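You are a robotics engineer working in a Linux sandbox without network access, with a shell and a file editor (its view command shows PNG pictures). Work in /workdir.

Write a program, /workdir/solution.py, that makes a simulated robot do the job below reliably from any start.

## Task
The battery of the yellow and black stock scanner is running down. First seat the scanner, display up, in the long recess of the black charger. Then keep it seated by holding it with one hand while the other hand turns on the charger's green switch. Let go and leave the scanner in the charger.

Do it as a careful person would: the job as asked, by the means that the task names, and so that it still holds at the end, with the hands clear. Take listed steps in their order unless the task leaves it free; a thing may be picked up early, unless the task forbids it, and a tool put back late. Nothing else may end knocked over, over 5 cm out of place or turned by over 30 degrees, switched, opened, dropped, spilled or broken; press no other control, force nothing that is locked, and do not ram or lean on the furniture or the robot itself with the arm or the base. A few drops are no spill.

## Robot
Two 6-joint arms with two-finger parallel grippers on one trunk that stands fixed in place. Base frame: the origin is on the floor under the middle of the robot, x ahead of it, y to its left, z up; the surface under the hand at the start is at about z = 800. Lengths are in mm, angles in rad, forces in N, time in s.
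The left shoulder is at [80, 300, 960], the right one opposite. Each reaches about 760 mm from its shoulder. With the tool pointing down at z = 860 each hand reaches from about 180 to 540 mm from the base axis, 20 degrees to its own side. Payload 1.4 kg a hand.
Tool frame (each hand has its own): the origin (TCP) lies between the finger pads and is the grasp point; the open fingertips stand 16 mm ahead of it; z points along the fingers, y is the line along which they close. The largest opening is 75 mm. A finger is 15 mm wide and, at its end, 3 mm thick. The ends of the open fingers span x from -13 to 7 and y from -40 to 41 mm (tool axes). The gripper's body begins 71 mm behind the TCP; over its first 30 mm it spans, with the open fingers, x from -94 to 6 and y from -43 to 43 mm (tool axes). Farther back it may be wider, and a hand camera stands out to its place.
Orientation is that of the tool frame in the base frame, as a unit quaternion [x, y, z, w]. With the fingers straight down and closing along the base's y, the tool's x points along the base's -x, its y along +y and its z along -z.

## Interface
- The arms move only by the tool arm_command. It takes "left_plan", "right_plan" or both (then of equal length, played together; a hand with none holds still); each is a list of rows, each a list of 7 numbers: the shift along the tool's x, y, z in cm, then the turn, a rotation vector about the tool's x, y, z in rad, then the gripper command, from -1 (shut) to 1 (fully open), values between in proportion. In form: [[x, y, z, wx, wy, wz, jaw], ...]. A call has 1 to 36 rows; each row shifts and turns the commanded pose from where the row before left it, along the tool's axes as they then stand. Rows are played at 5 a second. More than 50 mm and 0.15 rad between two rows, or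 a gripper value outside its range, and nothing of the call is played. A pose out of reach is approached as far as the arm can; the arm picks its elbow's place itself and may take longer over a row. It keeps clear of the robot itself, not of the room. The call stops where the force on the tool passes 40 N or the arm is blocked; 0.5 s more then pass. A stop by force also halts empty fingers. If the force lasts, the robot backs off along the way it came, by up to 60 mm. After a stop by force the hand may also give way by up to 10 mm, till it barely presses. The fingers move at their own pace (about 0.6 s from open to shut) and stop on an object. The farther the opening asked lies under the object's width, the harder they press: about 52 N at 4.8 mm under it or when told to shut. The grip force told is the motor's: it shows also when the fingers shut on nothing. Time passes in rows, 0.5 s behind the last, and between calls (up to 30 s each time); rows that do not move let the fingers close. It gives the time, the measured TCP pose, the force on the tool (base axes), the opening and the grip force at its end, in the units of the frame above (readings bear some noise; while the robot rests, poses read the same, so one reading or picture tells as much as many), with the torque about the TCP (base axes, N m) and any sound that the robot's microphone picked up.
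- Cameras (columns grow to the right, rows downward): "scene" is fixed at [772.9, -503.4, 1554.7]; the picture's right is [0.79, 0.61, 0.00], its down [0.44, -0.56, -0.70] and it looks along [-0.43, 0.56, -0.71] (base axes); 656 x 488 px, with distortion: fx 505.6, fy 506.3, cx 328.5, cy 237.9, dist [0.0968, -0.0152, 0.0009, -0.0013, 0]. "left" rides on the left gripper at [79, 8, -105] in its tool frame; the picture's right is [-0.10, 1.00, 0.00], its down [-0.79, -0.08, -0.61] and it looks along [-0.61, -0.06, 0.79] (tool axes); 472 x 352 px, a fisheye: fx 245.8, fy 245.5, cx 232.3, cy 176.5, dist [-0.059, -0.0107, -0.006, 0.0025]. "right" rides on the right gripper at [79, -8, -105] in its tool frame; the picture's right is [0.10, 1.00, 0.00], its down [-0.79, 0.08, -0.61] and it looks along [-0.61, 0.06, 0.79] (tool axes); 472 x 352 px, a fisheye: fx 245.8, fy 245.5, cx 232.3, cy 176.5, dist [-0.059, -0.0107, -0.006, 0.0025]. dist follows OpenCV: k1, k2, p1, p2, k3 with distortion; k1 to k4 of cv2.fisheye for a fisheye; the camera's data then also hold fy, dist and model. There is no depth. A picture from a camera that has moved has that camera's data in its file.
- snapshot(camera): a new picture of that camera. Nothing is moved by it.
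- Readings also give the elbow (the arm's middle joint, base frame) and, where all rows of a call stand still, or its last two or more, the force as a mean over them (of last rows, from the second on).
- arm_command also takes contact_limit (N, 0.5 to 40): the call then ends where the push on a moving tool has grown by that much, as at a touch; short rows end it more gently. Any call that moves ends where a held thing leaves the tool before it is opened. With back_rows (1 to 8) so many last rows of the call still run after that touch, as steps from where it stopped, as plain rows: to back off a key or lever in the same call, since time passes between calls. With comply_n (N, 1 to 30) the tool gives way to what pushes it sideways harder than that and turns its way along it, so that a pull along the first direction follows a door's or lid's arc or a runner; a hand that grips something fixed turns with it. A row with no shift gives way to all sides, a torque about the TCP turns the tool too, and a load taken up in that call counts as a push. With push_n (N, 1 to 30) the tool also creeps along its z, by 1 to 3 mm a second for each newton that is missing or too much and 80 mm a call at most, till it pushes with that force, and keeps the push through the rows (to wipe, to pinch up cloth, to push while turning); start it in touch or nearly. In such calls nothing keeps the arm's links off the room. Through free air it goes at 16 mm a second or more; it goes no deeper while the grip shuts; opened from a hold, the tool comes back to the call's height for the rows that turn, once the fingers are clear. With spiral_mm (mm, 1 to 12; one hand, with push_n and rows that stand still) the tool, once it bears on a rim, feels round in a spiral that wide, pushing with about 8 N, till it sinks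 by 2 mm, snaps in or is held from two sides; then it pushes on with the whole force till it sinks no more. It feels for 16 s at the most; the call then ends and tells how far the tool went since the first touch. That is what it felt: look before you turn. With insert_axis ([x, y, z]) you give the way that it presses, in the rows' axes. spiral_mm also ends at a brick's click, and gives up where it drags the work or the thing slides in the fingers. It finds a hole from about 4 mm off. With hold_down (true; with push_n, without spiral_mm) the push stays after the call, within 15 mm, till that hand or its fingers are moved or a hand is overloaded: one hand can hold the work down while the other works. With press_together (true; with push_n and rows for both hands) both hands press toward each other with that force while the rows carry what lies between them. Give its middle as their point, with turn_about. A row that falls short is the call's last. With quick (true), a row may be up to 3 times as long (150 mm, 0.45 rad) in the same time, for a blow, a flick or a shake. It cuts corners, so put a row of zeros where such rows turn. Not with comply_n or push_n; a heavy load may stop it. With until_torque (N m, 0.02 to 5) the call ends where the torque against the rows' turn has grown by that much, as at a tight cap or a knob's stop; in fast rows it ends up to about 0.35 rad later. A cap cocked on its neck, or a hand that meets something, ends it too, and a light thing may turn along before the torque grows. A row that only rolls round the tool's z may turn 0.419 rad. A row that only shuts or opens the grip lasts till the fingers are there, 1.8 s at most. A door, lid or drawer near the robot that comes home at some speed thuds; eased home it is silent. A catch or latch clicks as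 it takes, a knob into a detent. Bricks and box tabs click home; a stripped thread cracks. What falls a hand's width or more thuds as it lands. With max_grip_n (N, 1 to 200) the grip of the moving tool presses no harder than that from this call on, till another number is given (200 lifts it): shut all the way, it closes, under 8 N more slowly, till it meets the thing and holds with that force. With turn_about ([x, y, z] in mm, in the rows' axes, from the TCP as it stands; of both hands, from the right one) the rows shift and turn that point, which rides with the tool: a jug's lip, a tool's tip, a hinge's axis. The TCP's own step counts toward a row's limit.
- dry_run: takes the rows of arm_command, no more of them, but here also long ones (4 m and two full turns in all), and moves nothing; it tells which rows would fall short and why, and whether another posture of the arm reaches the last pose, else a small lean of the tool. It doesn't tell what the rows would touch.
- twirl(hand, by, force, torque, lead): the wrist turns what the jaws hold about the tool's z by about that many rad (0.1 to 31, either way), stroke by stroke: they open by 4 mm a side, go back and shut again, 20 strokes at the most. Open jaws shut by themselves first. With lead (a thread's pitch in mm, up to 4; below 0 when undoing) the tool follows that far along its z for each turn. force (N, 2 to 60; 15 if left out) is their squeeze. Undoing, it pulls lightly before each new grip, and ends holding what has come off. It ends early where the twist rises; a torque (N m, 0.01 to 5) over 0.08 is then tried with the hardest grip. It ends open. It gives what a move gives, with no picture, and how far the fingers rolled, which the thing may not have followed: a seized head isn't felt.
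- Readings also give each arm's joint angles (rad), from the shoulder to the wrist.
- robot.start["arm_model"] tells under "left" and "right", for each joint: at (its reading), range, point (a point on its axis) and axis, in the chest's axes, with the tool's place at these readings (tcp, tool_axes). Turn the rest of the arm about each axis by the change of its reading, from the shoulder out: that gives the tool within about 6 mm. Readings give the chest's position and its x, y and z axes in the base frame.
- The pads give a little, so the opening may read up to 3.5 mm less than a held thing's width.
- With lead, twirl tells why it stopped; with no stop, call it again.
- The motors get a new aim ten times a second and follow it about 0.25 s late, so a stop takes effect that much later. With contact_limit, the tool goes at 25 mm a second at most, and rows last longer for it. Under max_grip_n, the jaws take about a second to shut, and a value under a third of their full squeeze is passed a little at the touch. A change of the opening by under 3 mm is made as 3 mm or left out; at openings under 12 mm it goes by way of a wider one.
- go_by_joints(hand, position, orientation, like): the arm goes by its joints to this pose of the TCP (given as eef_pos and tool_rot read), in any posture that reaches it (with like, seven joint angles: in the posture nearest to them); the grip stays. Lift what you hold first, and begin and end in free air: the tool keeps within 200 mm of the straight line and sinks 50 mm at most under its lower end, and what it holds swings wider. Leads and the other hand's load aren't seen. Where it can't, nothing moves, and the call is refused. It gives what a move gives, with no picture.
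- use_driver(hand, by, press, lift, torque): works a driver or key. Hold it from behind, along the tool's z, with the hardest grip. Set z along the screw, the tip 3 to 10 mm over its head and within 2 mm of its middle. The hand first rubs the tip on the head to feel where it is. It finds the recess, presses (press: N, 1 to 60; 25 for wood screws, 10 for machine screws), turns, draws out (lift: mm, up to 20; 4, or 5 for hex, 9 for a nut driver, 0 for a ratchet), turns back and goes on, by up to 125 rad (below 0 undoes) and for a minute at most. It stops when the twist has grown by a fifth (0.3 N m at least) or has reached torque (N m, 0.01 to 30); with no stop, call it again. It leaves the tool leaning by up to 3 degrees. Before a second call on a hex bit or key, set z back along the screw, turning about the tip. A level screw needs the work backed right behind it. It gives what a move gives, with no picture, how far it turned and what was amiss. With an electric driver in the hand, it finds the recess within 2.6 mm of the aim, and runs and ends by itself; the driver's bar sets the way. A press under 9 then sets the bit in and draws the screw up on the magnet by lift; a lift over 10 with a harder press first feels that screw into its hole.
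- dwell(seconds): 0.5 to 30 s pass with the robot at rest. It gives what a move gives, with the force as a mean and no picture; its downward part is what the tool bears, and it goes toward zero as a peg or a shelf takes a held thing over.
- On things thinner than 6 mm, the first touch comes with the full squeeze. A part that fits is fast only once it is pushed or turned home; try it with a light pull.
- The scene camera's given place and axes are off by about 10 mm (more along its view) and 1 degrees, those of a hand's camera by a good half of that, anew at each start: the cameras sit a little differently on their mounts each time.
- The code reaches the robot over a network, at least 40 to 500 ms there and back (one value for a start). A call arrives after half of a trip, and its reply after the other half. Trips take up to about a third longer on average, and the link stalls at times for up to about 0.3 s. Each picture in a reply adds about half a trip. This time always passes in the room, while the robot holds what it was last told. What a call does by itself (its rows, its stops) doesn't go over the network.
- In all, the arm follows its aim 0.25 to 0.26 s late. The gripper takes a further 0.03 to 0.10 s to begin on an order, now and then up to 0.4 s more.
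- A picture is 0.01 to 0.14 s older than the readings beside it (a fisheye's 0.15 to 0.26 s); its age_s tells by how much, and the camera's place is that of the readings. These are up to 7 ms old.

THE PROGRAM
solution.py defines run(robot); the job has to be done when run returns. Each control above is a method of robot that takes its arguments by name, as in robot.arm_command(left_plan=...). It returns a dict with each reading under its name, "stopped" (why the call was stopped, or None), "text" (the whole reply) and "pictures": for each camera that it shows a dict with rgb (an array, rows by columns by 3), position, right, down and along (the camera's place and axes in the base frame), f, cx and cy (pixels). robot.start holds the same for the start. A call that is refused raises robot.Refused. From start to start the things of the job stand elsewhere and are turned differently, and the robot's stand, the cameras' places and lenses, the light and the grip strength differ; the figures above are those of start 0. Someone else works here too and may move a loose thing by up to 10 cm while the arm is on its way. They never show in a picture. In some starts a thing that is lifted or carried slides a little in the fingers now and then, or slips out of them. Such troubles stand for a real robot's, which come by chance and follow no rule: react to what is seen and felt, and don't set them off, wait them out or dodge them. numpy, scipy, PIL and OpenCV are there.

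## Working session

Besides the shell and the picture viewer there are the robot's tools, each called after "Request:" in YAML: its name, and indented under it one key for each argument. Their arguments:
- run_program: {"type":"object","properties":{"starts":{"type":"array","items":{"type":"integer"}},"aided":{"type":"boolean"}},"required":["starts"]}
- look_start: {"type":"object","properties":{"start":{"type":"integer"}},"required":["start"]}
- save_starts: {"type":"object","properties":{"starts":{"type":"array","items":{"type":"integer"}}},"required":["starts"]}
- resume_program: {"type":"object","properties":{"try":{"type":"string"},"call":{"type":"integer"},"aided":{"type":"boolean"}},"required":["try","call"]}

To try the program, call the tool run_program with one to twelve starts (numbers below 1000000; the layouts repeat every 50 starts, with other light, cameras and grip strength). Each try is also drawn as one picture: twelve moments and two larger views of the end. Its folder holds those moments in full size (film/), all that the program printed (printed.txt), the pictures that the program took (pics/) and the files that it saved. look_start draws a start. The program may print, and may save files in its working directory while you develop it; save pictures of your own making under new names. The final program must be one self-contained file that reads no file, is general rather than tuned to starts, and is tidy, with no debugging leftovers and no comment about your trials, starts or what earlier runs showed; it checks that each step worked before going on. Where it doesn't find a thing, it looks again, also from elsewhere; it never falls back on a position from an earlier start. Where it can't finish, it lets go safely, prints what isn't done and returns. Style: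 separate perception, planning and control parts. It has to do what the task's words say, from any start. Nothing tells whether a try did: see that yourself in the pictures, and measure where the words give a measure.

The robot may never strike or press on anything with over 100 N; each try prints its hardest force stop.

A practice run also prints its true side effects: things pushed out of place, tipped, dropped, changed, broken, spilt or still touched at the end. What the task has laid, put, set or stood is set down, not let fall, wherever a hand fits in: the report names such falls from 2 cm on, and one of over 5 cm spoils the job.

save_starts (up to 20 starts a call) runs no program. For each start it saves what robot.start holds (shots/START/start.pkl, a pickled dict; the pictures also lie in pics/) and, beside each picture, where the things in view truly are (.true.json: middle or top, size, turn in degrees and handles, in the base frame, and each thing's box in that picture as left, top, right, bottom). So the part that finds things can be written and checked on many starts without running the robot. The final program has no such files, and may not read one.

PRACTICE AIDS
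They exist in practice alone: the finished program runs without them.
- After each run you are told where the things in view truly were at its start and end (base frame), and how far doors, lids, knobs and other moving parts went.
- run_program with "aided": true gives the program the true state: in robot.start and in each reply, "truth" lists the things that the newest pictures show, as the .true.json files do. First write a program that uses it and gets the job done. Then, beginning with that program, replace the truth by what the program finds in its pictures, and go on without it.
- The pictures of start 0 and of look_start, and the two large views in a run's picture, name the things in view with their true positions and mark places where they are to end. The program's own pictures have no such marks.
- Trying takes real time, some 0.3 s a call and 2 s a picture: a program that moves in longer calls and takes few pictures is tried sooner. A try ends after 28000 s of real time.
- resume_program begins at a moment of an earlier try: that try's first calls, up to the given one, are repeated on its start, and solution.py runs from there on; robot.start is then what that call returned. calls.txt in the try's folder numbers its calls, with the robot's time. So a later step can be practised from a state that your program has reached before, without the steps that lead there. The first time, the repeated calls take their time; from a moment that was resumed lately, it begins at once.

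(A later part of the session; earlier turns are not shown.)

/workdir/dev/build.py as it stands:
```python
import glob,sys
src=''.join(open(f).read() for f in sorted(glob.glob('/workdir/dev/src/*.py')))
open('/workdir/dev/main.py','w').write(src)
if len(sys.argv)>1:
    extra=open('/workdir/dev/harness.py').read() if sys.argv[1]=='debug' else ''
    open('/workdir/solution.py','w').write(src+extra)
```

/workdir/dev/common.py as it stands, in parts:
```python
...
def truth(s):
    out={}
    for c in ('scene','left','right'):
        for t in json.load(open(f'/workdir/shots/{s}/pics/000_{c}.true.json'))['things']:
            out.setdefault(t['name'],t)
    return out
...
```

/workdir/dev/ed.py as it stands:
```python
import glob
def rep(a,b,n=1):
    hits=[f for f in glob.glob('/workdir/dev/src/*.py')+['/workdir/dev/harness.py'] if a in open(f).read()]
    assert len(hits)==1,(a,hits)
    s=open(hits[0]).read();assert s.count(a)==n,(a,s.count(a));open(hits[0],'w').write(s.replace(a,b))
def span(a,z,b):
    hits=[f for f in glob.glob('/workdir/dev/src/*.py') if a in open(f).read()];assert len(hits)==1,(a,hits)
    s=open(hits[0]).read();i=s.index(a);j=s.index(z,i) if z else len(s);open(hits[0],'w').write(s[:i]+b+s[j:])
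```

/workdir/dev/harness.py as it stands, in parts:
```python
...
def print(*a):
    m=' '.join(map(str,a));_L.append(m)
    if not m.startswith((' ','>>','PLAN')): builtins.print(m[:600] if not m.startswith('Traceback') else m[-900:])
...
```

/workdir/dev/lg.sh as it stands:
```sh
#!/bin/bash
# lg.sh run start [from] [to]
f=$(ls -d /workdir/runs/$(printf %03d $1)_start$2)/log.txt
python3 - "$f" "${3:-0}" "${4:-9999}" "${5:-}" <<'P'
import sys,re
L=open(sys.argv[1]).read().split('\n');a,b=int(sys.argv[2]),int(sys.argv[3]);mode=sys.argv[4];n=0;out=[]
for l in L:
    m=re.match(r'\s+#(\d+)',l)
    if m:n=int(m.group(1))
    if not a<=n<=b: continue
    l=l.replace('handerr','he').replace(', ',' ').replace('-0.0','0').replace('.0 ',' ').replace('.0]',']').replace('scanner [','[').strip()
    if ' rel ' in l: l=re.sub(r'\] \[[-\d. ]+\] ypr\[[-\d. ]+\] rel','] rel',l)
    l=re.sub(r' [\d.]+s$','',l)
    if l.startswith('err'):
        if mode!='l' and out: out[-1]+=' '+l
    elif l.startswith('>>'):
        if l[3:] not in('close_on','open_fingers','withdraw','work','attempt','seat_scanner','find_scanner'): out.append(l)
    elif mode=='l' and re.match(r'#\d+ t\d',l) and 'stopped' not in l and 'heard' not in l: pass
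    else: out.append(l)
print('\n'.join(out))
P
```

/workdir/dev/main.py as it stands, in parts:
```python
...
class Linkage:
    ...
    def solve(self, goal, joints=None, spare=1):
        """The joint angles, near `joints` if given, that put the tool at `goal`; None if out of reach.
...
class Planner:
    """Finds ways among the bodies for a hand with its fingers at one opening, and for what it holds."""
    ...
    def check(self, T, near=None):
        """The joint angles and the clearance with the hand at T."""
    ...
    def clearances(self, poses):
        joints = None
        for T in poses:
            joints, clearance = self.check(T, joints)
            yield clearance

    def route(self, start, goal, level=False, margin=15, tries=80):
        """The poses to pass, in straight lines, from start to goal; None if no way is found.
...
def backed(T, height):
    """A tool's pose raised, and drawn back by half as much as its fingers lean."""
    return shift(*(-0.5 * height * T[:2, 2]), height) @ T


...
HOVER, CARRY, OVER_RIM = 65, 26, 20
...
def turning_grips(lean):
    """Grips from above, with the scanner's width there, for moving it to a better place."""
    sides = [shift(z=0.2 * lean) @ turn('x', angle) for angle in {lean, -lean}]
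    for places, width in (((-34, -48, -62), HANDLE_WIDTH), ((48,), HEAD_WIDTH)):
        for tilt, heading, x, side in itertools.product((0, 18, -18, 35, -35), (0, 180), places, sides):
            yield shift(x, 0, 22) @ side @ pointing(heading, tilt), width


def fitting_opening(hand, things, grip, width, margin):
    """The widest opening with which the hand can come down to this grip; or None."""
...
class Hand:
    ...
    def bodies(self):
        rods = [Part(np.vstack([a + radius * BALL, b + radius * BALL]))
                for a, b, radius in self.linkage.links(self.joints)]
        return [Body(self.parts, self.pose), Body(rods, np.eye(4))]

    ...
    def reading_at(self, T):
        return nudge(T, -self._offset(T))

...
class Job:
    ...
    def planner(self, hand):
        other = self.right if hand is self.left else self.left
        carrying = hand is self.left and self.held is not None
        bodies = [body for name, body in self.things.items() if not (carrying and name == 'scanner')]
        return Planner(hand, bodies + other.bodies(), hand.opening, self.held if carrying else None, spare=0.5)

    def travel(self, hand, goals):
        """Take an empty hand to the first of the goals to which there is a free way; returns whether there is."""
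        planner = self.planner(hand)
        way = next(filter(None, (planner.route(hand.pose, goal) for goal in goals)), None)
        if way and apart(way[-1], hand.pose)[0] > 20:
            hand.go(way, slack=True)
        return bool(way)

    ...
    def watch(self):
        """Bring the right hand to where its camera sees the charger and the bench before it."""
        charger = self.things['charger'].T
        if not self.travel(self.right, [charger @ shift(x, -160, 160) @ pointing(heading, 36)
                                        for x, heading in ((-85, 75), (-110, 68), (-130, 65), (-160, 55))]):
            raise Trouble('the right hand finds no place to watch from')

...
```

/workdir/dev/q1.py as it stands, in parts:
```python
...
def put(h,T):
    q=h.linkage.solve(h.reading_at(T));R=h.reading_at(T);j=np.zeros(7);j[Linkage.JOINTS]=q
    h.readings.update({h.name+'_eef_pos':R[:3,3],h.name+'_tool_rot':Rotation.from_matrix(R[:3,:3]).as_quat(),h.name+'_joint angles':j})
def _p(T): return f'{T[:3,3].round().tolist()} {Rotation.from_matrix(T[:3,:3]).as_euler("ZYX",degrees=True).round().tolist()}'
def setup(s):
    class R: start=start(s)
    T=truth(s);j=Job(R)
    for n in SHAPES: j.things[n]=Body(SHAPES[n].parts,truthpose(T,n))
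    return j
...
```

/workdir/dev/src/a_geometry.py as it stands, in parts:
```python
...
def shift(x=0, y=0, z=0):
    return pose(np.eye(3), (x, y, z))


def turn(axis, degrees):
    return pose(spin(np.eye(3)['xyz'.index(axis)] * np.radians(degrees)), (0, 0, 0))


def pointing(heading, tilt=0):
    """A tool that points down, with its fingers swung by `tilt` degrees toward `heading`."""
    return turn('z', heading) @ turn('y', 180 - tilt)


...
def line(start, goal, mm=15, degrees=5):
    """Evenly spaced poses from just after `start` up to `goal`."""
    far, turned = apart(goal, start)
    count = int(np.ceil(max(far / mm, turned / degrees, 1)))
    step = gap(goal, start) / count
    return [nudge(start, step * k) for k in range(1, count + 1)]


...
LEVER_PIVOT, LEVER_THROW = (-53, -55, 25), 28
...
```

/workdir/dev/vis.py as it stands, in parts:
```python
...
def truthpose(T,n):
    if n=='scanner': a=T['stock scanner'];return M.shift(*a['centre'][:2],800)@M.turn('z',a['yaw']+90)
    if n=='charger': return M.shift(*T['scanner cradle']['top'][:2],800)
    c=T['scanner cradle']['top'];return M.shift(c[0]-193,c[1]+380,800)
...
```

```bash
cd /workdir/dev && python3 - <<'P'
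from q1 import *
from q1 import _p
for s in (7,25):
    j=setup(s);L=j.left;pl=j.planner(L)
    put(L,j.VANTAGES[1]);j.right.go=lambda way,*a,**k:put(j.right,way[-1]);j.watch()
    fixed=[b for n,b in j.things.items() if n!='scanner']+j.right.bodies();n=0
    for grip,w in turning_grips(0):
        op=fitting_opening(L,j.things,grip,w,10)
        if not op: continue
        st=j.things['scanner'].T@grip;P=Planner(L,fixed+[j.things['scanner']],op)
        print(_p(grip@turn('y',180)),op,P.check(L.pose)[1],P.check(backed(st,HOVER))[1],np.round(list(P.clearances(line(L.pose,backed(st,HOVER),20,8)))),bool(P.route(L.pose,backed(st,HOVER))))
        n+=1
        if n>3:break
P
```

```text
[-34.0, 0.0, 22.0] [180.0, -0.0, 0.0] 64 nan nan [nan nan nan nan nan nan nan nan nan nan nan nan nan] False
[-48.0, 0.0, 22.0] [180.0, -0.0, 0.0] 64 nan nan [nan nan nan nan nan nan nan nan nan nan nan nan nan] False
[-62.0, 0.0, 22.0] [180.0, -0.0, 0.0] 64 nan nan [nan nan nan nan nan nan nan nan nan nan nan nan nan] False
[-34.0, 0.0, 22.0] [180.0, -18.0, 0.0] 64 nan nan [nan nan nan nan nan nan nan nan nan nan nan nan nan] False
[-34.0, 0.0, 22.0] [0.0, -0.0, 0.0] 64 nan nan [nan nan nan nan nan nan nan nan nan] False
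[-48.0, 0.0, 22.0] [0.0, -0.0, 0.0] 64 nan nan [nan nan nan nan nan nan nan nan nan] False
[-62.0, 0.0, 22.0] [0.0, -0.0, 0.0] 64 nan nan [nan nan nan nan nan nan nan nan nan] False
[-34.0, 0.0, 22.0] [0.0, -18.0, 0.0] 64 nan nan [nan nan nan nan nan nan nan nan nan] False
```

```bash
cd /workdir/dev && python3 - <<'P'
from ed import *
rep('''        planner = self.planner(hand)
        way = next(filter(None, (planner.route(hand.pose, goal) for goal in goals)), None)
''','''        planner = self.planner(hand)
        goals = (goal for goal in goals if hand.linkage.solve(hand.reading_at(goal)) is not None)
        way = next(filter(None, (planner.route(hand.pose, goal) for goal in goals)), None)
''')
P
python3 build.py debug && python3 - <<'P'
from q1 import *
from q1 import _p
seen=set()
for s in range(50):
    T=truth(s);c=tuple(truthpose(T,'charger')[:2,3].round())
    if c in seen: continue
    seen.add(c);j=setup(s);R=j.right;C=j.things['charger'].T
    pivot=C@shift(*LEVER_PIVOT);att=pointing(50,50)@turn('z',90)@shift(4.8,-2.9,-16)
    f=lambda q:None if q is None else q.round(2).tolist()
    print(s,c,[f(R.linkage.solve(R.reading_at(pivot@shift(x,4+y,18+z)@att),spare=0)) for x,y,z in((-45,-25,25),(5,0,0))],[ (f(R.linkage.solve(R.reading_at(C@shift(x,-160,160)@pointing(h,36)),spare=0)) or [0]*3)[2] for x,h in ((-85, 75), (-110, 68), (-130, 65), (-160, 55))])
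P
python3 q1.py 0 7 13 15 16 18 20 23 25 26 32 49 | cut -c1-170
```

```text
0 (np.float64(638.0), np.float64(-100.0)) [[-0.02, 0.56, 1.81, 0.13, 0.93, 0.9], [0.03, 0.77, 1.56, 0.14, 0.96, 0.95]] [0.63, 1.08, 1.27, 1.56]
1 (np.float64(688.0), np.float64(50.0)) [[0.29, 0.78, 1.44, 0.13, 1.14, 1.17], [0.31, 1.05, 1.03, 0.27, 1.15, 1.18]] [0, 0, 0.78, 1.19]
2 (np.float64(638.0), np.float64(0.0)) [[0.21, 0.58, 1.8, 0.01, 1.08, 1.11], [0.24, 0.81, 1.51, 0.06, 1.1, 1.13]] [0.71, 1.1, 1.29, 1.56]
3 (np.float64(638.0), np.float64(50.0)) [[0.32, 0.62, 1.74, -0.01, 1.16, 1.2], [0.34, 0.85, 1.42, 0.07, 1.17, 1.21]] [0.6, 1.04, 1.23, 1.5]
7 (np.float64(688.0), np.float64(0.0)) [[0.19, 0.74, 1.51, 0.14, 1.07, 1.09], [0.22, 1.0, 1.14, 0.25, 1.09, 1.11]] [0, 0.45, 0.87, 1.26]
10 (np.float64(688.0), np.float64(-50.0)) [[0.09, 0.73, 1.53, 0.18, 1.0, 1.0], [0.13, 0.96, 1.19, 0.26, 1.02, 1.03]] [0, 0.48, 0.89, 1.28]
33 (np.float64(638.0), np.float64(-50.0)) [[0.1, 0.56, 1.82, 0.05, 1.0, 1.01], [0.14, 0.78, 1.55, 0.09, 1.03, 1.04]] [0.72, 1.11, 1.3, 1.58]
0 -1 [ 10.  49. 110.] sc [313.0, 248.0, 800.0] [-82.0, grip [-34.0, 0.0, 22.0] [0.0, -0.0, 0.0] op64 way1 goal [-225.0, 50.0, 0.0] [0.0, 0.0, 0.0] 1.5
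7 6 [ 17.  54. 148.] sc [416.0, 150.0, 800.0] [111.0, grip [-34.0, 0.0, 22.0] [180.0, -0.0, 0.0] op64 way1 goal [-225.0, 0.0, 0.0] [25.0, 0.0, 0.0] 0.6
13 2 [ 13.  52. 110.] sc [322.0, 123.0, 800.0] [107.0, grip [-34.0, 0.0, 22.0] [180.0, -0.0, 0.0] op64 way1 goal [-225.0, 50.0, 0.0] [25.0, 0.0, 0.0] 1.2
15 -1 [ 10.  50. 110.] sc [335.0, 112.0, 800.0] [41.0, grip [-34.0, 0.0, 22.0] [0.0, -0.0, 0.0] op64 way1 goal [-225.0, 50.0, 0.0] [0.0, 0.0, 0.0] 1.2
16 -1 [ 10.  50. 110.] sc [527.0, 92.0, 800.0] [-100.0, grip [48.0, 0.0, 22.0] [0.0, -35.0, 0.0] op75 way1 goal [-225.0, 0.0, 0.0] [0.0, 0.0, 0.0] 2.6
18 -1 [ 10.  48. 110.] sc [484.0, 143.0, 800.0] [-154.0, grip [-34.0, 0.0, 22.0] [180.0, -18.0, 0.0] op64 way2 goal [-225.0, 50.0, 0.0] [25.0, 0.0, 0.0] 2.2
20 5 [ 18.  56. 148.] sc [352.0, 195.0, 800.0] [128.0, grip [-34.0, 0.0, 22.0] [180.0, -0.0, 0.0] op64 way1 goal [-225.0, 0.0, 0.0] [25.0, 0.0, 0.0] 0.7
23 5 [ 16.  54. 148.] sc [590.0, 205.0, 800.0] [108.0, grip [48.0, 0.0, 23.0] [0.0, 0.0, -7.0] op75 way1 goal [-290.0, 0.0, 0.0] [0.0, 0.0, 0.0] 4.6
25 5 [ 16.  54. 148.] sc [323.0, 208.0, 800.0] [-24.0, grip [-34.0, 0.0, 22.0] [0.0, -0.0, 0.0] op64 way1 goal [-225.0, 0.0, 0.0] [0.0, 0.0, 0.0] 0.6
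26 -1 [ 10.  50. 110.] sc [293.0, 163.0, 800.0] [64.0, grip [-34.0, 0.0, 22.0] [0.0, -0.0, 0.0] op64 way1 goal [-225.0, 50.0, 0.0] [0.0, 0.0, 0.0] 1.6
32 3 [ 13.  51. 148.] sc [460.0, 90.0, 800.0] [-45.0, grip [-54.0, 0.0, 21.0] [0.0, -51.0, 0.0] op64 way1 goal seat 0.3
49 -1 [ 11.  51. 110.] sc [265.0, 140.0, 800.0] [-115.0, grip [-34.0, 0.0, 22.0] [0.0, -0.0, 0.0] op64 way1 goal [-225.0, 50.0, 0.0] [0.0, 0.0, 0.0] 1.6
```

Request:
run_program:
  starts: [2,10,0]
  aided: true

```text
start 2: the program ran to its end; ended at 198 s after 114 calls; force stops 0; side effects: none; picture: runs/010_start2/film.png
truly, at the start (base frame, mm): stock scanner middle [313.0, -8.0, 818.0], turned -112.0 degrees; scanner cradle top [638.0, 0.0, 825.0], turned -90.0 degrees; scanner charger power switch middle [577.0, -55.0, 839.0], turned to -0.0 degrees (shut 0.0, open 56.0); infrared thermometer middle [484.0, -370.0, 818.0], turned 90.0 degrees; infrared thermometer measure button middle [499.0, -370.0, 836.0], slid to -0.0 (shut 0.0, open 4.0); thickness gauge lifting knob middle [445.0, 420.0, 908.0], slid to -0.0 (shut 0.0, open 18.0); thickness gauge zero button middle [451.0, 356.0, 988.0], slid to -0.0 (shut 0.0, open 4.0); thickness gauge power switch middle [497.0, 340.0, 844.0], turned to -0.0 degrees (shut 0.0, open 56.0); marker filter middle [280.0, 586.0, 850.0], turned 90.0 degrees; mixing bench third drawer middle [375.0, -67.0, 691.0], slid to 0.0 (shut 0.0, open 330.0); stock scanner scan button middle [300.0, -3.0, 836.0], slid to -0.0 (shut 0.0, open 4.0)
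truly, at the end (base frame, mm): stock scanner middle [636.0, 2.0, 843.0], turned -90.0 degrees; scanner cradle top [638.0, 0.0, 825.0], turned -90.0 degrees; scanner charger power switch middle [593.0, -55.0, 839.0], turned to 56.0 degrees (shut 0.0, open 56.0); stock scanner scan button middle [622.0, 2.0, 861.0], slid to -0.0 (shut 0.0, open 4.0); infrared thermometer measure button middle [499.0, -370.0, 836.0], slid to -0.0 (shut 0.0, open 4.0); infrared thermometer middle [484.0, -370.0, 818.0], turned 90.0 degrees; thickness gauge lifting knob middle [445.0, 420.0, 908.0], slid to -0.0 (shut 0.0, open 18.0)
truly, parts that move: scanner charger power switch turns from 0 (shut) to 56 (open) degrees: -0 at the start, -0 to 56 on the way, 56 at the end; infrared thermometer measure button slides from 0 (shut) to 4 (open) mm: -0 at the start, -0 to -0 on the way, -0 at the end; thickness gauge lifting knob slides from 0 (shut) to 18 (open) mm: -0 at the start, -0 to -0 on the way, -0 at the end; thickness gauge zero button slides from 0 (shut) to 4 (open) mm: -0 at the start, -0 to -0 on the way, -0 at the end; thickness gauge power switch turns from 0 (shut) to 56 (open) degrees: -0 at the start, -0 to -0 on the way, -0 at the end; mixing bench third drawer slides from 0 (shut) to 330 (open) mm: 0 at the start, 0 to 0 on the way, 0 at the end; stock scanner scan button slides from 0 (shut) to 4 (open) mm: -0 at the start, -0 to -0 on the way, -0 at the end
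TROUBLE ('the scanner has left its seat',)
Done: the scanner is seated and the charger is on.

start 10: the program ran to its end; ended at 56 s after 31 calls; force stops 0; side effects: none; picture: runs/010_start10/film.png
truly, at the start (base frame, mm): stock scanner middle [314.0, 61.0, 818.0], turned 160.0 degrees; scanner cradle top [688.0, -50.0, 825.0], turned -90.0 degrees; scanner charger power switch middle [627.0, -105.0, 839.0], turned to -0.0 degrees (shut 0.0, open 56.0); thickness gauge lifting knob middle [495.0, 370.0, 908.0], slid to -0.0 (shut 0.0, open 18.0); infrared thermometer middle [607.0, -385.0, 818.0], turned 90.0 degrees; stock scanner scan button middle [319.0, 75.0, 836.0], slid to -0.0 (shut 0.0, open 4.0); marker filter middle [330.0, 536.0, 850.0], turned 90.0 degrees; infrared thermometer measure button middle [622.0, -385.0, 836.0], slid to -0.0 (shut 0.0, open 4.0); thickness gauge power switch middle [547.0, 290.0, 844.0], turned to -0.0 degrees (shut 0.0, open 56.0); mixing bench third drawer middle [425.0, -117.0, 691.0], slid to 0.0 (shut 0.0, open 330.0); marker filter middle [330.0, 579.0, 850.0], turned 90.0 degrees; marker filter middle [330.0, 622.0, 850.0], turned 90.0 degrees
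truly, at the end (base frame, mm): stock scanner middle [314.0, 61.0, 818.0], turned 160.0 degrees; scanner cradle top [688.0, -50.0, 825.0], turned -90.0 degrees; scanner charger power switch middle [627.0, -105.0, 839.0], turned to -0.0 degrees (shut 0.0, open 56.0); stock scanner scan button middle [319.0, 75.0, 836.0], slid to -0.0 (shut 0.0, open 4.0); infrared thermometer measure button middle [622.0, -385.0, 836.0], slid to -0.0 (shut 0.0, open 4.0); infrared thermometer middle [607.0, -385.0, 818.0], turned 90.0 degrees; thickness gauge zero button middle [501.0, 306.0, 988.0], slid to -0.0 (shut 0.0, open 4.0); thickness gauge lifting knob middle [495.0, 370.0, 908.0], slid to -0.0 (shut 0.0, open 18.0); thickness gauge power switch middle [547.0, 290.0, 844.0], turned to -0.0 degrees (shut 0.0, open 56.0); marker filter middle [330.0, 536.0, 850.0], turned 90.0 degrees
truly, parts that move: scanner charger power switch turns from 0 (shut) to 56 (open) degrees: -0 at the start, -0 to -0 on the way, -0 at the end; thickness gauge lifting knob slides from 0 (shut) to 18 (open) mm: -0 at the start, -0 to -0 on the way, -0 at the end; stock scanner scan button slides from 0 (shut) to 4 (open) mm: -0 at the start, -0 to -0 on the way, -0 at the end; infrared thermometer measure button slides from 0 (shut) to 4 (open) mm: -0 at the start, -0 to -0 on the way, -0 at the end; thickness gauge power switch turns from 0 (shut) to 56 (open) degrees: -0 at the start, -0 to -0 on the way, -0 at the end; mixing bench third drawer slides from 0 (shut) to 330 (open) mm: 0 at the start, 0 to 0 on the way, 0 at the end; thickness gauge zero button slides from 0 (shut) to 4 (open) mm: -0 at the start, -0 to -0 on the way, -0 at the end
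TROUBLE ('the recess is out of reach',)
TROUBLE ('the recess is out of reach',)
TROUBLE ('the recess is out of reach',)
TROUBLE ('the recess is out of reach',)
TROUBLE ('the recess is out of reach',)
TROUBLE ('the recess is out of reach',)
TROUBLE ('the recess is out of reach',)
TROUBLE ('the recess is out of reach',)
Not done: seating the scanner and switching on, because the recess is out of reach.

start 0: the program ran to its end; ended at 64 s after 26 calls; force stops 0; side effects: none; picture: runs/010_start0/film.png
truly, at the start (base frame, mm): stock scanner middle [313.0, 248.0, 818.0], turned -172.0 degrees; scanner cradle top [638.0, -100.0, 825.0], turned -90.0 degrees; scanner charger power switch middle [577.0, -155.0, 839.0], turned to -0.0 degrees (shut 0.0, open 56.0); stock scanner scan button middle [311.0, 263.0, 836.0], slid to -0.0 (shut 0.0, open 4.0); thickness gauge lifting knob middle [445.0, 320.0, 908.0], slid to -0.0 (shut 0.0, open 18.0); infrared thermometer middle [557.0, -281.0, 818.0], turned 90.0 degrees; infrared thermometer measure button middle [572.0, -281.0, 836.0], slid to -0.0 (shut 0.0, open 4.0); marker filter middle [280.0, 486.0, 850.0], turned 90.0 degrees; thickness gauge power switch middle [497.0, 240.0, 844.0], turned to -0.0 degrees (shut 0.0, open 56.0); marker filter middle [280.0, 529.0, 850.0], turned 90.0 degrees; mixing bench third drawer middle [375.0, -167.0, 691.0], slid to 0.0 (shut 0.0, open 330.0); marker filter middle [280.0, 572.0, 850.0], turned 90.0 degrees; ink bottle middle [645.0, 560.0, 854.0], turned -99.0 degrees; mixing bench second drawer middle [375.0, 700.0, 691.0], slid to 0.0 (shut 0.0, open 330.0)
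truly, at the end (base frame, mm): stock scanner middle [417.0, -41.0, 818.0], turned -89.0 degrees; scanner cradle top [638.0, -100.0, 825.0], turned -90.0 degrees; scanner charger power switch middle [577.0, -155.0, 839.0], turned to -0.0 degrees (shut 0.0, open 56.0); stock scanner scan button middle [402.0, -41.0, 836.0], slid to -0.0 (shut 0.0, open 4.0); infrared thermometer measure button middle [572.0, -281.0, 836.0], slid to -0.0 (shut 0.0, open 4.0); infrared thermometer middle [557.0, -281.0, 818.0], turned 90.0 degrees; thickness gauge power switch middle [497.0, 240.0, 844.0], turned to -0.0 degrees (shut 0.0, open 56.0); thickness gauge lifting knob middle [445.0, 320.0, 908.0], slid to -0.0 (shut 0.0, open 18.0)
truly, parts that move: scanner charger power switch turns from 0 (shut) to 56 (open) degrees: -0 at the start, -0 to -0 on the way, -0 at the end; stock scanner scan button slides from 0 (shut) to 4 (open) mm: -0 at the start, -0 to -0 on the way, -0 at the end; thickness gauge lifting knob slides from 0 (shut) to 18 (open) mm: -0 at the start, -0 to -0 on the way, -0 at the end; infrared thermometer measure button slides from 0 (shut) to 4 (open) mm: -0 at the start, -0 to -0 on the way, -0 at the end; thickness gauge power switch turns from 0 (shut) to 56 (open) degrees: -0 at the start, -0 to -0 on the way, -0 at the end; mixing bench third drawer slides from 0 (shut) to 330 (open) mm: 0 at the start, 0 to 0 on the way, 0 at the end; mixing bench second drawer slides from 0 (shut) to 330 (open) mm: 0 at the start, 0 to 0 on the way, 0 at the end; thickness gauge zero button slides from 0 (shut) to 4 (open) mm: -0 at the start, -0 to -0 on the way, -0 at the end
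TROUBLE ('a pose is out of reach of the left hand',)
TROUBLE ('a pose is out of reach of the left hand',)
Not done: seating the scanner and switching on, because a pose is out of reach of the left hand.
```

```bash
cd /workdir/dev && ./lg.sh 10 2 | cut -c1-200; ./lg.sh 10 10 0 10| cut -c1-200; ./lg.sh 10 0 | cut -c1-200
```

```text
>> survey
#1 t3 left 8r  pos[283.5 259.3 944.3] F[0.6 -0.1 -2.2] op75 g0 q3 1.955 err [-1.1 -0.9 -0.7 -0.1 0.2 -0.1]
#2 t6 left 14r  pos[329.3 130.3 1017.9] F[0.5 1.1 -1.2] op75 g0.1 q3 1.925 err [-0.7 0.3 -2.1 0.1 0.2 -0.1]
#3 look scene charger [249/0.94] [639.7 -31.1 800] ypr[-0.4 0 0]
#4 look left charger [145/0.95] [637.4 -5.7 800] ypr[-0.6 0 0] he[2.3 -0.1 2.7 1.1 -1.4 0.4]
#5 t12 left 17r  pos[327.9 161.7 1025.8] F[-1.9 1.7 -1.5] op75 g0.1 q3 1.707 err [-0.2 0.5 -1.5 0.2 0.5 0.1]
#6 look left gauge [120/0.93 80/0.88] rel [-198.5 375.2 0] ypr[1.9 0 0] he[2.5 -8.3 4.5 1.7 -1.9 0.2]
>> watch
#7 t18 right 24r  pos[551.1 -164.8 967.4] F[-7.9 -0.2 -2.2] op75 g0.2 q3 0.752 err [0.5 0 0.2 -0.2 0 0]
#8 look left scanner  NOT FOUND
#9 look right [226/0.88 55/0.83 80/0.86] rel [-323.7 -8.9 0] ypr[-22.1 0 0] ERR [1.3 -0.9 0] tilt0 he[-2.9 -6 -3.4 -0.8 0.6 0.6]
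PLAN grip [-34 0 22] ypr[0 0 0] open 64 place [412.4 -3.3 800] ypr[-0.6 0 0]
>> grasp
#10 t21 left 3r  pos[328.9 162 1026.5] F[-1.9 1.1 -0.9] op64 g0 q3 1.705
#11 t26 left 19r  pos[287.5 11.2 884.2] F[-4.2 4.7 -1.8] op64 g0 q3 1.428 err [0.2 2.1 0.2 0.3 0 0.2]
#12 look left [1/1.00 0/0.00 204/0.95] rel [-328 -8.8 0] ypr[-21.4 0 0] ERR [-3 -0.8 0] tilt0 he[3.3 -4.4 -0.2 2.3 -1.2 0.4]
#13 t28 left 4r  pos[279.4 5.6 885.6] F[4 -4.8 1] op64 g0 q3 1.454 err [0 -1.6 -1.5 -0.1 -0.1 -0.4]
#14 look left [5/0.83 0/0.00 196/0.94] rel [-327.6 -9.8 0] ypr[-22.2 0 0] ERR [-2.6 -1.8 0] tilt0 he[4.1 -4.5 -0.9 2.6 -0.8 -0.3]
#15 t30 left 6r  pos[280.5 4.7 860.8] F[-0.5 -0.1 1.9] op64 g0.1 q3 1.522 err [1 -2.6 1.8 -0.3 -0.3 -0.1]
#16 t32 left 3r  pos[278.5 6.9 857.1] F[0.3 -1.6 -0.1] op64 g0 q3 1.538 err [-1 -0.4 -1.8 0 0.3 0]
#17 look left [9/1.00 0/0.00 209/0.94] rel [-325.8 -9.2 0] ypr[-22.2 0 0] ERR [-0.8 -1.2 0] tilt0 he[4.8 -4.9 -0.4 2.8 -0.8 -0.7]
#18 t34 left 8r  pos[279.4 8.5 821.9] F[-0.2 0.1 1.2] op64 g0 q3 1.607 err [-1.7 -0.1 -0.5 0 0.1 -0.1]
#19 t36 left 3r  pos[279.5 8.7 821.8] F[-1 -0.7 2.7] op35.7 g52.5 q3 1.607
>> lift
#20 t38 left 8r  pos[280 8.8 846.9] F[1.6 -2.2 -3.3] op35.7 g53.5 q3 1.559 err [0.5 0.1 -0.9 0.3 0.2 0]
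#21 look left [19/1.00 0/0.00 84/0.82] rel [-326.1 -7.7 24.7] ypr[-21.9 0.7 0.6] ERR [-0.9 0.1 -0.3] tilt0 he[3.4 -3.9 -0.7 2.9 -0.7 -0.8]
#22 look right [230/0.89 49/0.74 57/0.95] rel [-324.6 -7.5 23.9] ypr[-21.9 0.2 0.3] ERR [0.4 0.4 -1.1] tilt0 he[-3.2 -5.8 -3.5 -0.8 0.6 0.6]
#23 t42 left 12r  pos[377.4 1.5 855.3] F[-6.2 3.1 -2.9] op35.7 g52.8 q3 1.086 err [1.2 -0.3 3.6 -0.3 -0.1 0.2]
>> set_down
#24 t45 left 10r  pos[375.5 2.5 825.3] F[-0.2 -0.1 0.1] op35.7 g52.8 q3 1.157 err [-0.7 0.7 -0.3 0 0 0]
#25 t46 left 3r  pos[375 2.8 822.5] F[-0.7 2 0.4] op35.7 g53.8 q3 1.164 err [-1.2 1 -3 0.3 0 0]
#26 t47 left 3r  pos[374.9 2.6 822.5] F[0 -0.8 0.6] op35.7 g52.9 q3 1.164 err [-0.1 -0.2 0 0 0 0]
#27 t49 left 3r  pos[375.2 2.7 822.4] F[-0.4 0.3 1] op48.8 g0.2 q3 1.164
#28 t52 left 12r  pos[374.2 2.9 894.8] F[0.6 -0.2 -0.3] op48.8 g0 q3 0.951 err [-1.1 0.3 -2.6 0.3 0.3 -0.1]
#29 look left [45/0.92 24/0.96 185/0.96] rel [-225.9 1 0] ypr[-0.2 0 0] ERR [0.1 1 0] tilt0 he[4.3 -2 -1.6 2.6 -0.9 -0.7]
PLAN grip [-45 0 21] ypr[0 -44 0] open 64 place []
>> grasp
#30 t54 left 3r  pos[374.1 3.6 896.1] F[-0.9 1.1 -1.7] op63.8 g0.1 q3 0.946
#31 t58 left 14r  pos[341.4 4.6 884.5] F[0.7 -3.1 0.1] op63.8 g0 q3 1.97 err [-1 1.4 -2.1 -0.1 0.3 0.2]
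#32 look left [84/0.91 54/0.81 105/0.76] rel [-225.1 0.1 0] ypr[0.4 0 0] ERR [0.9 0.1 0] tilt0 he[2.2 -4.9 5 1.5 -1.5 0.3]
#33 t60 left 4r  pos[346.4 1.1 880.6] F[-2.2 4.4 0.2] op63.8 g0 q3 1.948 err [-0.4 -1.1 -0.6 0 0 0]
#34 look left [82/0.90 43/0.81 103/0.73] rel [-225.8 0 0] ypr[0.3 0 0] ERR [0.2 0 0] tilt0 he[2.4 -5.6 5.3 1.6 -1.6 0.4]
#35 t63 left 7r  pos[356.3 3.5 852.3] F[-0.6 -1.3 2.5] op63.8 g0.1 q3 1.991 err [-0.2 0.8 0.4 0.2 -0.4 -0.1]
#36 look left [64/0.88 42/0.88 102/0.69] rel [-225.1 0.2 0] ypr[0.3 0 0] ERR [0.9 0.2 0] tilt0 he[2.9 -6.5 5.1 1.7 -1.6 0.2]
#37 t65 left 8r  pos[367.3 5 814.8] F[-1.4 1.3 1.8] op63.8 g0.1 q3 2.014 err [-2.4 1.1 -1.4 0.2 0.1 0]
#38 t67 left 3r  pos[368.6 5.3 815.4] F[-2.2 2.6 0] op63.8 g0.1 q3 2.011 err [-1.1 1.4 -0.8 0.4 0.1 -0.1]
#39 t68 left 3r  pos[369.7 4.3 814.7] F[-2.3 3.5 1] op63.8 g0.1 q3 2.009 err [0 0.4 -1.6 -0.1 0.2 0.1]
#40 t69 left 3r  pos[369.7 3.7 814.8] F[-2.5 2.3 2.1] op35.5 g53 q3 2.009
>> lift
#41 t71 left 7r  pos[369.8 4.6 838.9] F[0.6 -0.4 -3.7] op35.5 g53.2 q3 1.974 err [0.1 0.9 -1.9 -0.1 0.5 -0.1]
#42 look left [11/0.92 36/0.88 65/0.60] rel [-226.5 1.4 22.6] ypr[0.4 0.7 0.5] ERR [0.7 0.2 -0.4] tilt1 he[2.8 -6.4 3.2 2 -1.5 0.4]
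#43 look right [225/0.88 49/0.79 78/0.95] rel [-226.8 1.4 22.5] ypr[0.2 0.8 0.4] ERR [0.5 0.3 -0.5] tilt1 he[-3.2 -6.4 -2.9 -0.8 0.7 0.8]
>> insert
>> hover
#44 t74 left 5r  pos[383.8 4.3 862.8] F[-0.1 -0.5 -4.3] op35.5 g52.9 q3 1.911 err [-0.4 0.9 1.6 0.1 0.3 -0.1]
#45 look left [22/1.00 25/0.76 63/0.60] rel [-210.5 0.2 45.8] ypr[0 0.2 0.5] ERR [2.6 -0.9 -1.2] tilt0 he[3.8 -5.8 2.3 2.2 -1.1 0.5]
#46 look right [221/0.86 49/0.78 74/0.94] rel [-212.9 1.4 46.5] ypr[-0.2 0.3 0.4] ERR [0.2 0.3 -0.5] tilt0 he[-3.5 -5.9 -3.3 -0.7 0.6 0.7]
>> hover
#47 t82 left 22r  pos[596.1 1.1 871.7] F[-8.1 5.4 -2.5] op35.5 g53.6 q3 0.843 err [1.2 0.6 3.6 0.1 -0.4 0.1]
#48 t84 left 3r  pos[594.3 1 866] F[-5.7 3.4 -2.2] op35.5 g52.7 q3 0.845 err [-0.7 0.5 -2.1 0.1 0.4 0.1]
#49 look left [189/0.73 0/0.00 53/0.50] rel [-2.4 -2.7 49.1] ypr[0.3 0.4 -0.5] ERR [1.7 0.4 0.1] tilt1 he[1 -9.9 2.7 1.4 -1.4 0]
#50 look right [146/0.88 12/0.86 72/0.89] rel [-2.8 -3.7 49.1] ypr[-0.5 0.5 -0.5] ERR [1.3 -0.6 0.1] tilt1 he[-3.5 -6.5 -2.2 -0.8 0.7 0.8]
#51 t86 left 3r  pos[596.9 4.5 859.9] F[-0.2 -0.4 -0.1] op35.5 g52.9 q3 0.866 err [0 0.3 -1.6 -0.1 0 -0.2]
#52 look left [220/0.79 0/0.00 52/0.49] rel [0 0.9 43.7] ypr[0.7 0.1 -0.3] ERR [1 1 0.7] tilt0 he[0.7 -10.2 3.2 1.2 -1.2 0.1]
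#53 look right [143/0.88 11/0.79 56/0.71] rel [0 0.1 43.6] ypr[0 0.2 -0.2] ERR [1 0.2 0.6] tilt0 he[-3.6 -6.7 -2.3 -0.8 0.7 0.6]
>> set_down
#54 t90 left 7r  pos[596.2 4 841.6] F[0.1 0 0.5] op35.5 g53.2 q3 0.93 err [-0.7 -0.3 0.4 -0.1 0 -0.1]
#55 t92 left 5r  pos[596.2 5 840.6] F[-5.8 3.9 1.4] op35.5 g53.1 q3 0.927 err [-0.6 0.7 -0.6 0.1 0.2 -0.1]
>> press_home
#56 look left [238/0.76 0/0.00 38/0.47] rel [-0.2 1.4 25.7] ypr[0.2 -0.2 -0.2] ERR [0.7 0.4 0.7] tilt0 he[1.4 -9.5 4.3 1.4 -1.6 0.2]
#57 look right [142/0.89 4/1.00 50/0.70] rel [-0.5 0.8 25.6] ypr[-0.3 -0.1 -0.2] ERR [0.5 -0.1 0.6] tilt0 he[-4.4 -5.9 -2.9 -0.8 0.6 0.5]
#58 t94 left 3r  pos[596 4.5 841] F[-1.4 1.5 0.7] op35.5 g52.6 q3 0.927 err [-0.2 -0.5 0.4 0 -0.1 0]
#59 t95 left 3r  pos[596 4.4 841] F[-2.6 2.3 0.3] op48.6 g0.2 q3 0.927
#60 look right [136/0.88 3/1.00 59/0.83] rel [-4.2 -5.9 27.6] ypr[1.4 0 -0.5] ERR [-3.2 -6.8 2.6] tilt0 he[-4 -4.9 -4.2 -0.7 0.5 0.4]
#61 t97 left 3r  pos[596.1 4.6 841] F[-2.3 2.2 0.7] op35.5 g53.1 q3 0.927
#62 t99 left 4r  pos[595.3 4.3 840.7] F[1.8 -0.3 4.4] op35.5 g52.9 q3 0.935 err [-0.8 -0.3 -0.3 0 0 0]
>> switch_on
#63 look left [234/0.79 0/0.00 16/0.16] NOT FOUND
#64 look right [139/0.89 3/1.00 60/0.80] rel [-5 -7.1 28.5] ypr[1.8 0.2 -0.7] ERR [-3.9 -7.9 3.5] tilt0 he[-4.1 -4.9 -4.1 -0.7 0.6 0.4]
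>> push_lever
#65 t102 right 3r  pos[551 -163.7 967.3] F[-4.5 -0.7 -1.7] op0 g36.8 q3 0.737
#66 t109 right 31r  pos[526.3 -82 878.2] F[4 -0.1 -0.9] op0 g36.7 q3 1.819 err [-1.1 0.1 -2.1 -0.4 0.4 0.1]
#67 look right charger [156/0.75 0/0.00] [637.4 -5.7 800] ypr[-0.6 0 0] he[-4 -7.1 -7.2 -1.4 1.5 0.2]
#68 t112 right 7r  pos[538 -59.4 868.6] F[-2.9 -0.6 1] op0 g36.8 q3 1.782 err [1.7 0.8 4.5 0.2 -0.6 -0.2]
#69 t113 right 3r  pos[536.9 -60.5 863.7] F[-2.7 -1 1.2] op0 g35.9 q3 1.784 err [0.6 -0.3 -0.3 0.1 0 -0.2]
#70 look right charger [167/0.73 0/0.00] [637.4 -5.7 800] ypr[-0.6 0 0] he[-3.7 -5.8 -6.9 -1.9 1.3 0.1]
#71 t115 right 4r  pos[546.2 -56.2 857] F[-4.1 -1.3 2.1] op0 g36.2 q3 1.726 err [0.4 0.4 -1.4 -0.1 -0.2 0]
#72 t116 right 3r  pos[546.2 -56.9 859.1] F[-0.4 0.8 0.2] op0 g36.4 q3 1.721 err [0.4 -0.3 0.7 0.1 0.1 0.2]
#73 look right charger [165/0.73 0/0.00] [637.4 -5.7 800] ypr[-0.6 0 0] he[-3.2 -5.7 -7.7 -1.5 1.6 0.4]
#74 t118 right 3r  pos[545 -57.1 855.5] F[3.2 0.9 -0.8] op0 g36.5 q3 1.735 err [-0.3 -0.2 -3.2 -0.1 0.3 0]
#75 t120 right 3r  pos[544.9 -57.3 855.5] F[4.5 0.3 -1.3] op0 g36.5 q3 1.737 err [-0.4 -0.4 -3.2 0 0.4 0]
#76 t121 right 3r  pos[545.7 -57.5 859] F[3.6 0.8 -1.8] op0 g36.4 q3 1.737 err [0.4 -0.6 0.3 -0.1 -0.1 0.2]
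#77 t123 right 7r  pos[553.4 -57 863.9] F[-7.8 -1.9 3] op0 g36.1 q3 1.676 err [-4.3 0.1 4.9 0.5 0.9 0.3]
#78 t125 right 7r  pos[554.4 -56.4 863.3] F[-11.4 -5.2 6.6] op0 g35.8 q3 1.628 err [-10.8 0.7 4.3 1.1 2.7 1.4]
#79 t127 right 7r  pos[555.4 -56.5 863.1] F[-14 -8.9 10.1] op0 g36.3 q3 1.62 err [-10.4 0.6 4 1.4 2.5 1.8]
#80 t129 right 7r  pos[576.6 -55.2 861.8] F[-11.7 -5.6 7.7] op0 g36.6 q3 1.6  {'heard': 'click'} err [9.7 2 1.9 0.1 -2.6 -0.4]
#81 t131 right 5r  pos[572.8 -58.3 859.6] F[2.8 0 -2] op0 g36.2 q3 1.606 err [-1.7 -0.8 -4.5 -0.1 1.1 0.3]
#82 t134 right 11r  pos[549.2 -85.6 886.3] F[4.5 2.2 -2.3] op0 g36.7 q3 1.749 err [-0.1 -0.5 -1 -0.2 -0.2 -0.2]
>> watch
#83 t140 right 31r  pos[552.5 -158.6 963.5] F[-5.6 0.3 -2.4] op0 g36.8 q3 0.829 err [0.3 -0.2 -2.9 -0.2 0.5 -0.2]
>> read_lever
#84 look right charger [134/0.60 5/0.83] [637.4 -5.7 800] ypr[-0.6 0 0] he[-4.2 -4.9 -4.1 -0.8 0.6 0.3]
>> let_go
#85 t143 left 4r  pos[595.1 4.4 841.2] F[0.3 0.6 1.9] op35.5 g53 q3 0.942 err [0.3 -0.3 0.6 -0.1 -0.3 0]
#86 t144 left 3r  pos[594.9 4.2 841.2] F[-0.2 -0.3 1] op48.6 g0.1 q3 0.944
#87 t147 left 12r  pos[568.9 4.2 914.1] F[5.4 -2.4 0.6] op48.6 g0.1 q3 0.955 err [0.1 -0.4 -1.2 -0.1 0.1 0]
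#88 t152 left 22r  pos[332.7 138.5 1005.7] F[1.3 -0.5 1.4] op48.6 g0.1 q3 1.958 err [-0.9 -0.4 1.3 0 -0.2 0.2]
#89 look right [139/0.86 56/0.82 92/0.90] rel [-5.3 -7.6 28.8] ypr[2.7 0.9 0.1] ERR [-3 -8.6 3.8] tilt0 he[-4 -5.3 -4.4 -0.8 0.4 0.2]
TROUBLE ('the scanner has left its seat',)
>> let_go
#90 t154 left 3r  pos[332.2 138.5 1005.5] F[0.8 -1.3 0.4] op61.6 g0 q3 1.958
>> watch
#91 look left [100/0.87 54/0.76 39/0.60] rel [-0.7 0 27.4] ypr[1.3 2.4 0.9] ERR [2.1 -1.3 2.4] tilt0 he[0.3 -2.1 9.5 1.6 -0.6 0.1]
PLAN grip [-45 0 21] ypr[0 -44 0] open 47 place []
>> grasp
#92 t157 left 3r  pos[331.8 138.3 1005.5] F[2.2 -1.4 1.3] op46.6 g0 q3 1.958
#93 t162 left 23r  pos[570.2 -4.5 917.8] F[-5.1 4.9 -1.5] op46.6 g0 q3 0.719 err [-1.7 0.7 1.4 -0.2 0.1 -0.1]
#94 look left [141/0.84 0/0.00 68/0.47] [169/0.82 0/0.00 70/0.50] [167/0.81 0/0.00 53/0.37] [165/0.81 0/0.00 30/0.21] [128/0.90 0/0.00 35/0.22] [136/0.78 0/0.00 28/0.18] rel [0 0.8 25] ypr[1.6 -0.5 -0
#95 t167 left 7r  pos[572.8 -0.4 902.8] F[5 -3.8 0.9] op46.6 g0.1 q3 0.887 err [0.7 -0.7 -4.1 0.1 0.6 0]
#96 t168 left 3r  pos[571.5 0 904.1] F[2.7 -1.3 -1.1] op46.6 g0 q3 0.909 err [-0.6 -0.3 -2.7 0.4 0.1 0.2]
#97 look left [174/0.80 0/0.00 87/0.69] rel [1.6 1.7 24.2] ypr[0.2 -0.9 -0.1] ERR [3.3 0.7 -0.8] tilt0 he[0.8 -6.8 3 1.3 -1.4 0.6]
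#98 t171 left 7r  pos[583.6 3.1 886.4] F[-1.1 -0.3 1.8] op46.6 g0 q3 0.976 err [-0.1 0.3 8.6 0 -0.9 0.2]
#99 t172 left 4r  pos[582.4 3.4 872.8] F[-6.2 4.5 -0.1] op46.6 g0.1 q3 0.979 err [-1.3 0.6 -5 0.4 0.2 0.1]
#100 t174 left 3r  pos[583.7 3.4 876.6] F[-4.3 2.4 -1.3] op46.6 g0.1 q3 0.963 err [0 0.6 -1.2 0 0.5 -0.2]
#101 look left [205/0.79 0/0.00 76/0.62] rel [1.3 1.5 24.6] ypr[0.3 -0.7 -0.1] ERR [3.1 0.5 -0.4] tilt0 he[0.8 -9.9 3.7 1.3 -1.4 0.2]
#102 t177 left 8r  pos[598.8 6.7 841.1] F[-4.1 2.2 0.9] op46.6 g0.1 q3 0.932 err [1.3 1.6 -0.8 0.1 0 0]
#103 t178 left 3r  pos[598.5 6 841.4] F[-3.2 2 -0.2] op46.6 g0 q3 0.934 err [0.9 0.9 -0.5 0.1 0 0]
#104 t179 left 3r  pos[598.1 5.6 841.5] F[-5 2.8 -0.1] op35.5 g53.1 q3 0.93
#105 t180 left 3r  pos[597.8 4.8 841.4] F[5.1 -3.7 1.1] op35.5 g52.7 q3 0.934 err [-0.3 -0.8 -0.1 0 -0.1 0]
#106 t182 left 3r  pos[598 5.2 841.3] F[0.5 -0.6 0] op48.6 g0.1 q3 0.934
#107 look right [130/0.83 5/0.83 68/0.85] rel [-4.4 -4.2 26.7] ypr[1.4 -0.4 -0.2] ERR [-2.5 -6.1 1.7] tilt0 he[-4.7 -4.6 -4.5 -0.8 0.5 0.3]
#108 t184 left 3r  pos[598 5.2 841.4] F[2.7 -1.5 0.2] op35.5 g52.8 q3 0.934
#109 t186 left 4r  pos[597.3 4.7 840.6] F[6.7 -4.4 2.4] op35.5 g53.3 q3 0.937 err [-0.7 -0.5 -0.8 0.1 0.1 -0.2]
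>> let_go
#110 t187 left 4r  pos[598 4.9 841.3] F[4.9 -3.5 1.5] op35.5 g52.9 q3 0.941 err [0.7 0.2 0.7 -0.1 -0.1 0.2]
#111 t190 left 3r  pos[598.2 5.1 841.3] F[0.4 -0.5 -0.6] op48.6 g0.2 q3 0.939
#112 t192 left 12r  pos[571 5.8 912.2] F[2.7 -0.2 -1.6] op48.6 g0 q3 0.951 err [-0.9 0.6 -3.1 0.1 0.5 -0.1]
#113 t198 left 22r  pos[333.6 139.4 1004.8] F[1.4 -2.2 2.1] op48.6 g0 q3 1.967 err [-0.8 0.4 -0.6 0 -0.3 0]
#114 look right [135/0.84 51/0.77 89/0.87] rel [-5.2 -6.3 28.5] ypr[3.2 1.1 0.1] ERR [-2.9 -8.3 3.5] tilt0 he[-4.4 -4.6 -4.5 -0.9 0.5 0.3]
Done: the scanner is seated and the charger is on.

>> survey
#1 t3 left 8r  pos[282.1 257.7 950] F[0.1 0.7 -1.2] op75.1 g0.2 q3 1.936 err [-0.5 -0.6 -0.6 0 0.2 -0.2]
#2 t7 left 14r  pos[328.5 130.4 1020.5] F[2.1 -1.9 2.1] op75.1 g0.1 q3 1.922 err [-1.5 0.4 0.5 -0.2 0.1 -0.1]
#3 look scene charger [239/0.94] [671.1 -48.7 800] ypr[-0.9 0 0]
#4 look left charger [122/0.90] [686.7 -54.3 800] ypr[-0.8 0 0] he[0.9 -5.5 7.8 -0.1 -3.9 -2.3]
#5 t13 left 18r  pos[331.4 164.8 1021.2] F[-2.2 1.8 -3.6] op75.1 g0 q3 1.67 err [-0.3 -0.5 -1 0.2 0.1 -0.4]
#6 look left gauge [125/0.91 96/0.83] rel [-189.8 381.1 0] ypr[-0.3 0 0] he[-0.2 -8.3 3.6 -1.2 -2.8 -2.3]
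>> watch
#7 t19 right 22r  pos[573.3 -213.4 965.5] F[-3.8 0.4 -1.4] op75.1 g0.1 q3 0.621 err [-1 -0.7 -2.1 -0.1 0.3 -0.2]
#8 look left scanner  NOT FOUND
#9 look right [216/0.83 15/0.83 62/0.87] rel [-374.5 110.5 0] ypr[-110.7 0 0] ERR [-0.5 -0.5 0] tilt0 he[-5 -0.7 2.7 -0.5 -2.6 -0.9]
TROUBLE ('the recess is out of reach',)
>> let_go
#10 t24 left 3r  pos[331.8 164.8 1021.5] F[-2 1.8 -1.4] op75.1 g0.1 q3 1.669
>> watch
>> survey
#1 t3 left 8r  pos[286.2 258.9 943.4] F[0 0.4 -2.3] op75 g0 q3 1.958 err [-0.6 0 -1.4 -0.2 0 -0.1]
#2 t7 left 14r  pos[330.4 129.6 1022.2] F[0.2 2.3 -0.9] op75 g0.1 q3 1.918 err [0.4 -0.4 2.2 -0.3 -0.5 -0.2]
#3 look scene charger [197/0.81] [635.9 -96.4 800] ypr[-0.6 0 0]
#4 look left charger [131/0.91] [633.9 -106.3 800] ypr[-0.5 0 0] he[-1.4 1.5 -4.7 1 1.6 0]
#5 t13 left 17r  pos[330.2 158.1 1032.7] F[-2 3 -2.1] op75 g0.1 q3 1.716 err [-0.4 0.1 -2 0.2 0.2 0.1]
#6 look left gauge [95/0.92 128/0.88] rel [-191.9 379.1 0] ypr[0.2 0 0] he[-0.6 0.3 -2.1 1.8 1.2 -0.4]
>> watch
#7 t20 right 24r  pos[546.9 -265 967] F[-3.8 1.2 -0.5] op75 g0.1 q3 0.73 err [-0.7 0.6 0.7 -0.1 -0.1 0]
#8 look left [98/0.93 121/0.83 56/0.97] rel [-323.5 347.4 0] ypr[-82.2 0 0] ERR [1.5 -0.6 0] tilt0 he[-0.2 0.4 -2.3 1.8 1.2 -0.4]
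PLAN grip [-34 0 22] ypr[0 0 0] open 64 place [409.4 -54.4 800] ypr[-0.5 0 0]
>> grasp
#9 t24 left 3r  pos[330.6 158.3 1033] F[-1.1 2.2 -2.4] op64 g0.1 q3 1.714
#10 t31 left 33r  pos[307.8 277.5 886.9] F[-0.9 -1.1 1.7] op64 g0.1 q3 2.182 err [-1.5 0.4 -2.4 0.1 0.5 0]
#11 look left [70/0.89 46/0.58 168/0.79] rel [-323.3 345.9 0] ypr[-82.2 0 0] ERR [1.7 -2.1 0] tilt0 he[1.5 -4.1 0.2 0.8 1.4 -0.6]
#12 t33 left 3r  pos[307.7 279.5 885.7] F[1.8 -0.4 0.2] op64 g0.1 q3 2.196 err [-0.4 -0.7 -1.1 -0.2 0 0.1]
#13 look left [68/0.88 43/0.56 169/0.80] rel [-323.1 346.1 0] ypr[-82.2 0 0] ERR [1.9 -1.9 0] tilt0 he[1.6 -3.5 0 0.8 1.6 -0.5]
#14 t37 left 7r  pos[307.9 280 857] F[0.1 0 1.6] op64 g0.2 q3 2.271 err [-0.3 0.1 -1 -0.1 0.1 -0.3]
#15 look left [80/0.92 30/0.43 176/0.79] rel [-322.6 346.1 0] ypr[-82.1 0 0] ERR [2.4 -1.9 0] tilt0 he[1.9 -3.2 0.4 0.9 1.6 -0.4]
#16 t40 left 8r  pos[307.6 279.7 820.2] F[0.5 1.1 2] op64 g0 q3 2.346 err [-0.7 0.1 -1.4 0 0 0]
#17 t42 left 3r  pos[307.6 279.5 820.2] F[0 -0.6 2] op35.6 g52.2 q3 2.346
>> lift
#18 t44 left 7r  pos[307 279.8 846.1] F[0.7 0.3 -4] op35.6 g52 q3 2.295 err [-0.6 0.3 -0.1 0.1 0.1 0.1]
#19 look left [84/0.92 47/0.68 70/0.62] rel [-325 345.7 24.4] ypr[-82.1 1.3 -1.7] ERR [2.6 -2.6 -0.6] tilt0 he[1.9 -3.3 0.3 1.1 1.4 -0.5]
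#20 look right [182/0.73 39/0.78 16/0.73] NOT FOUND
#21 t54 left 34r  pos[377 -49.3 854.2] F[-5.2 5.7 -3.1] op35.6 g52 q3 0.785 err [1.3 0.7 1.6 0.4 -0.5 -0.3]
>> set_down
#22 t57 left 9r  pos[377.9 -50.5 830.6] F[0.2 0.6 0] op35.6 g51.9 q3 0.86 err [2.2 -0.5 3.9 -0.1 -0.5 0.3]
#23 t58 left 4r  pos[377 -51.8 829.1] F[0.6 -0.5 4.1] op35.6 g52.1 q3 0.876 err [1.3 -1.8 2.4 -0.3 -0.6 0]
#24 t60 left 3r  pos[377.5 -51.4 829.2] F[-4.1 4.3 1.4] op35.6 g52.2 q3 0.876 err [0.5 0.4 0.1 0 -0.1 0]
#25 t62 left 3r  pos[378.6 -51.1 829.6] F[0.6 0.6 0.2] op48.6 g0 q3 0.876
TROUBLE ('a pose is out of reach of the left hand',)
>> let_go
#26 t64 left 3r  pos[378.6 -51.1 829.6] F[-0.7 -0.3 0.4] op61.6 g0.1 q3 0.876
TROUBLE ('a pose is out of reach of the left hand',)
Not done: seating the scanner and switching on because a pose is out of reach of the left hand.
```

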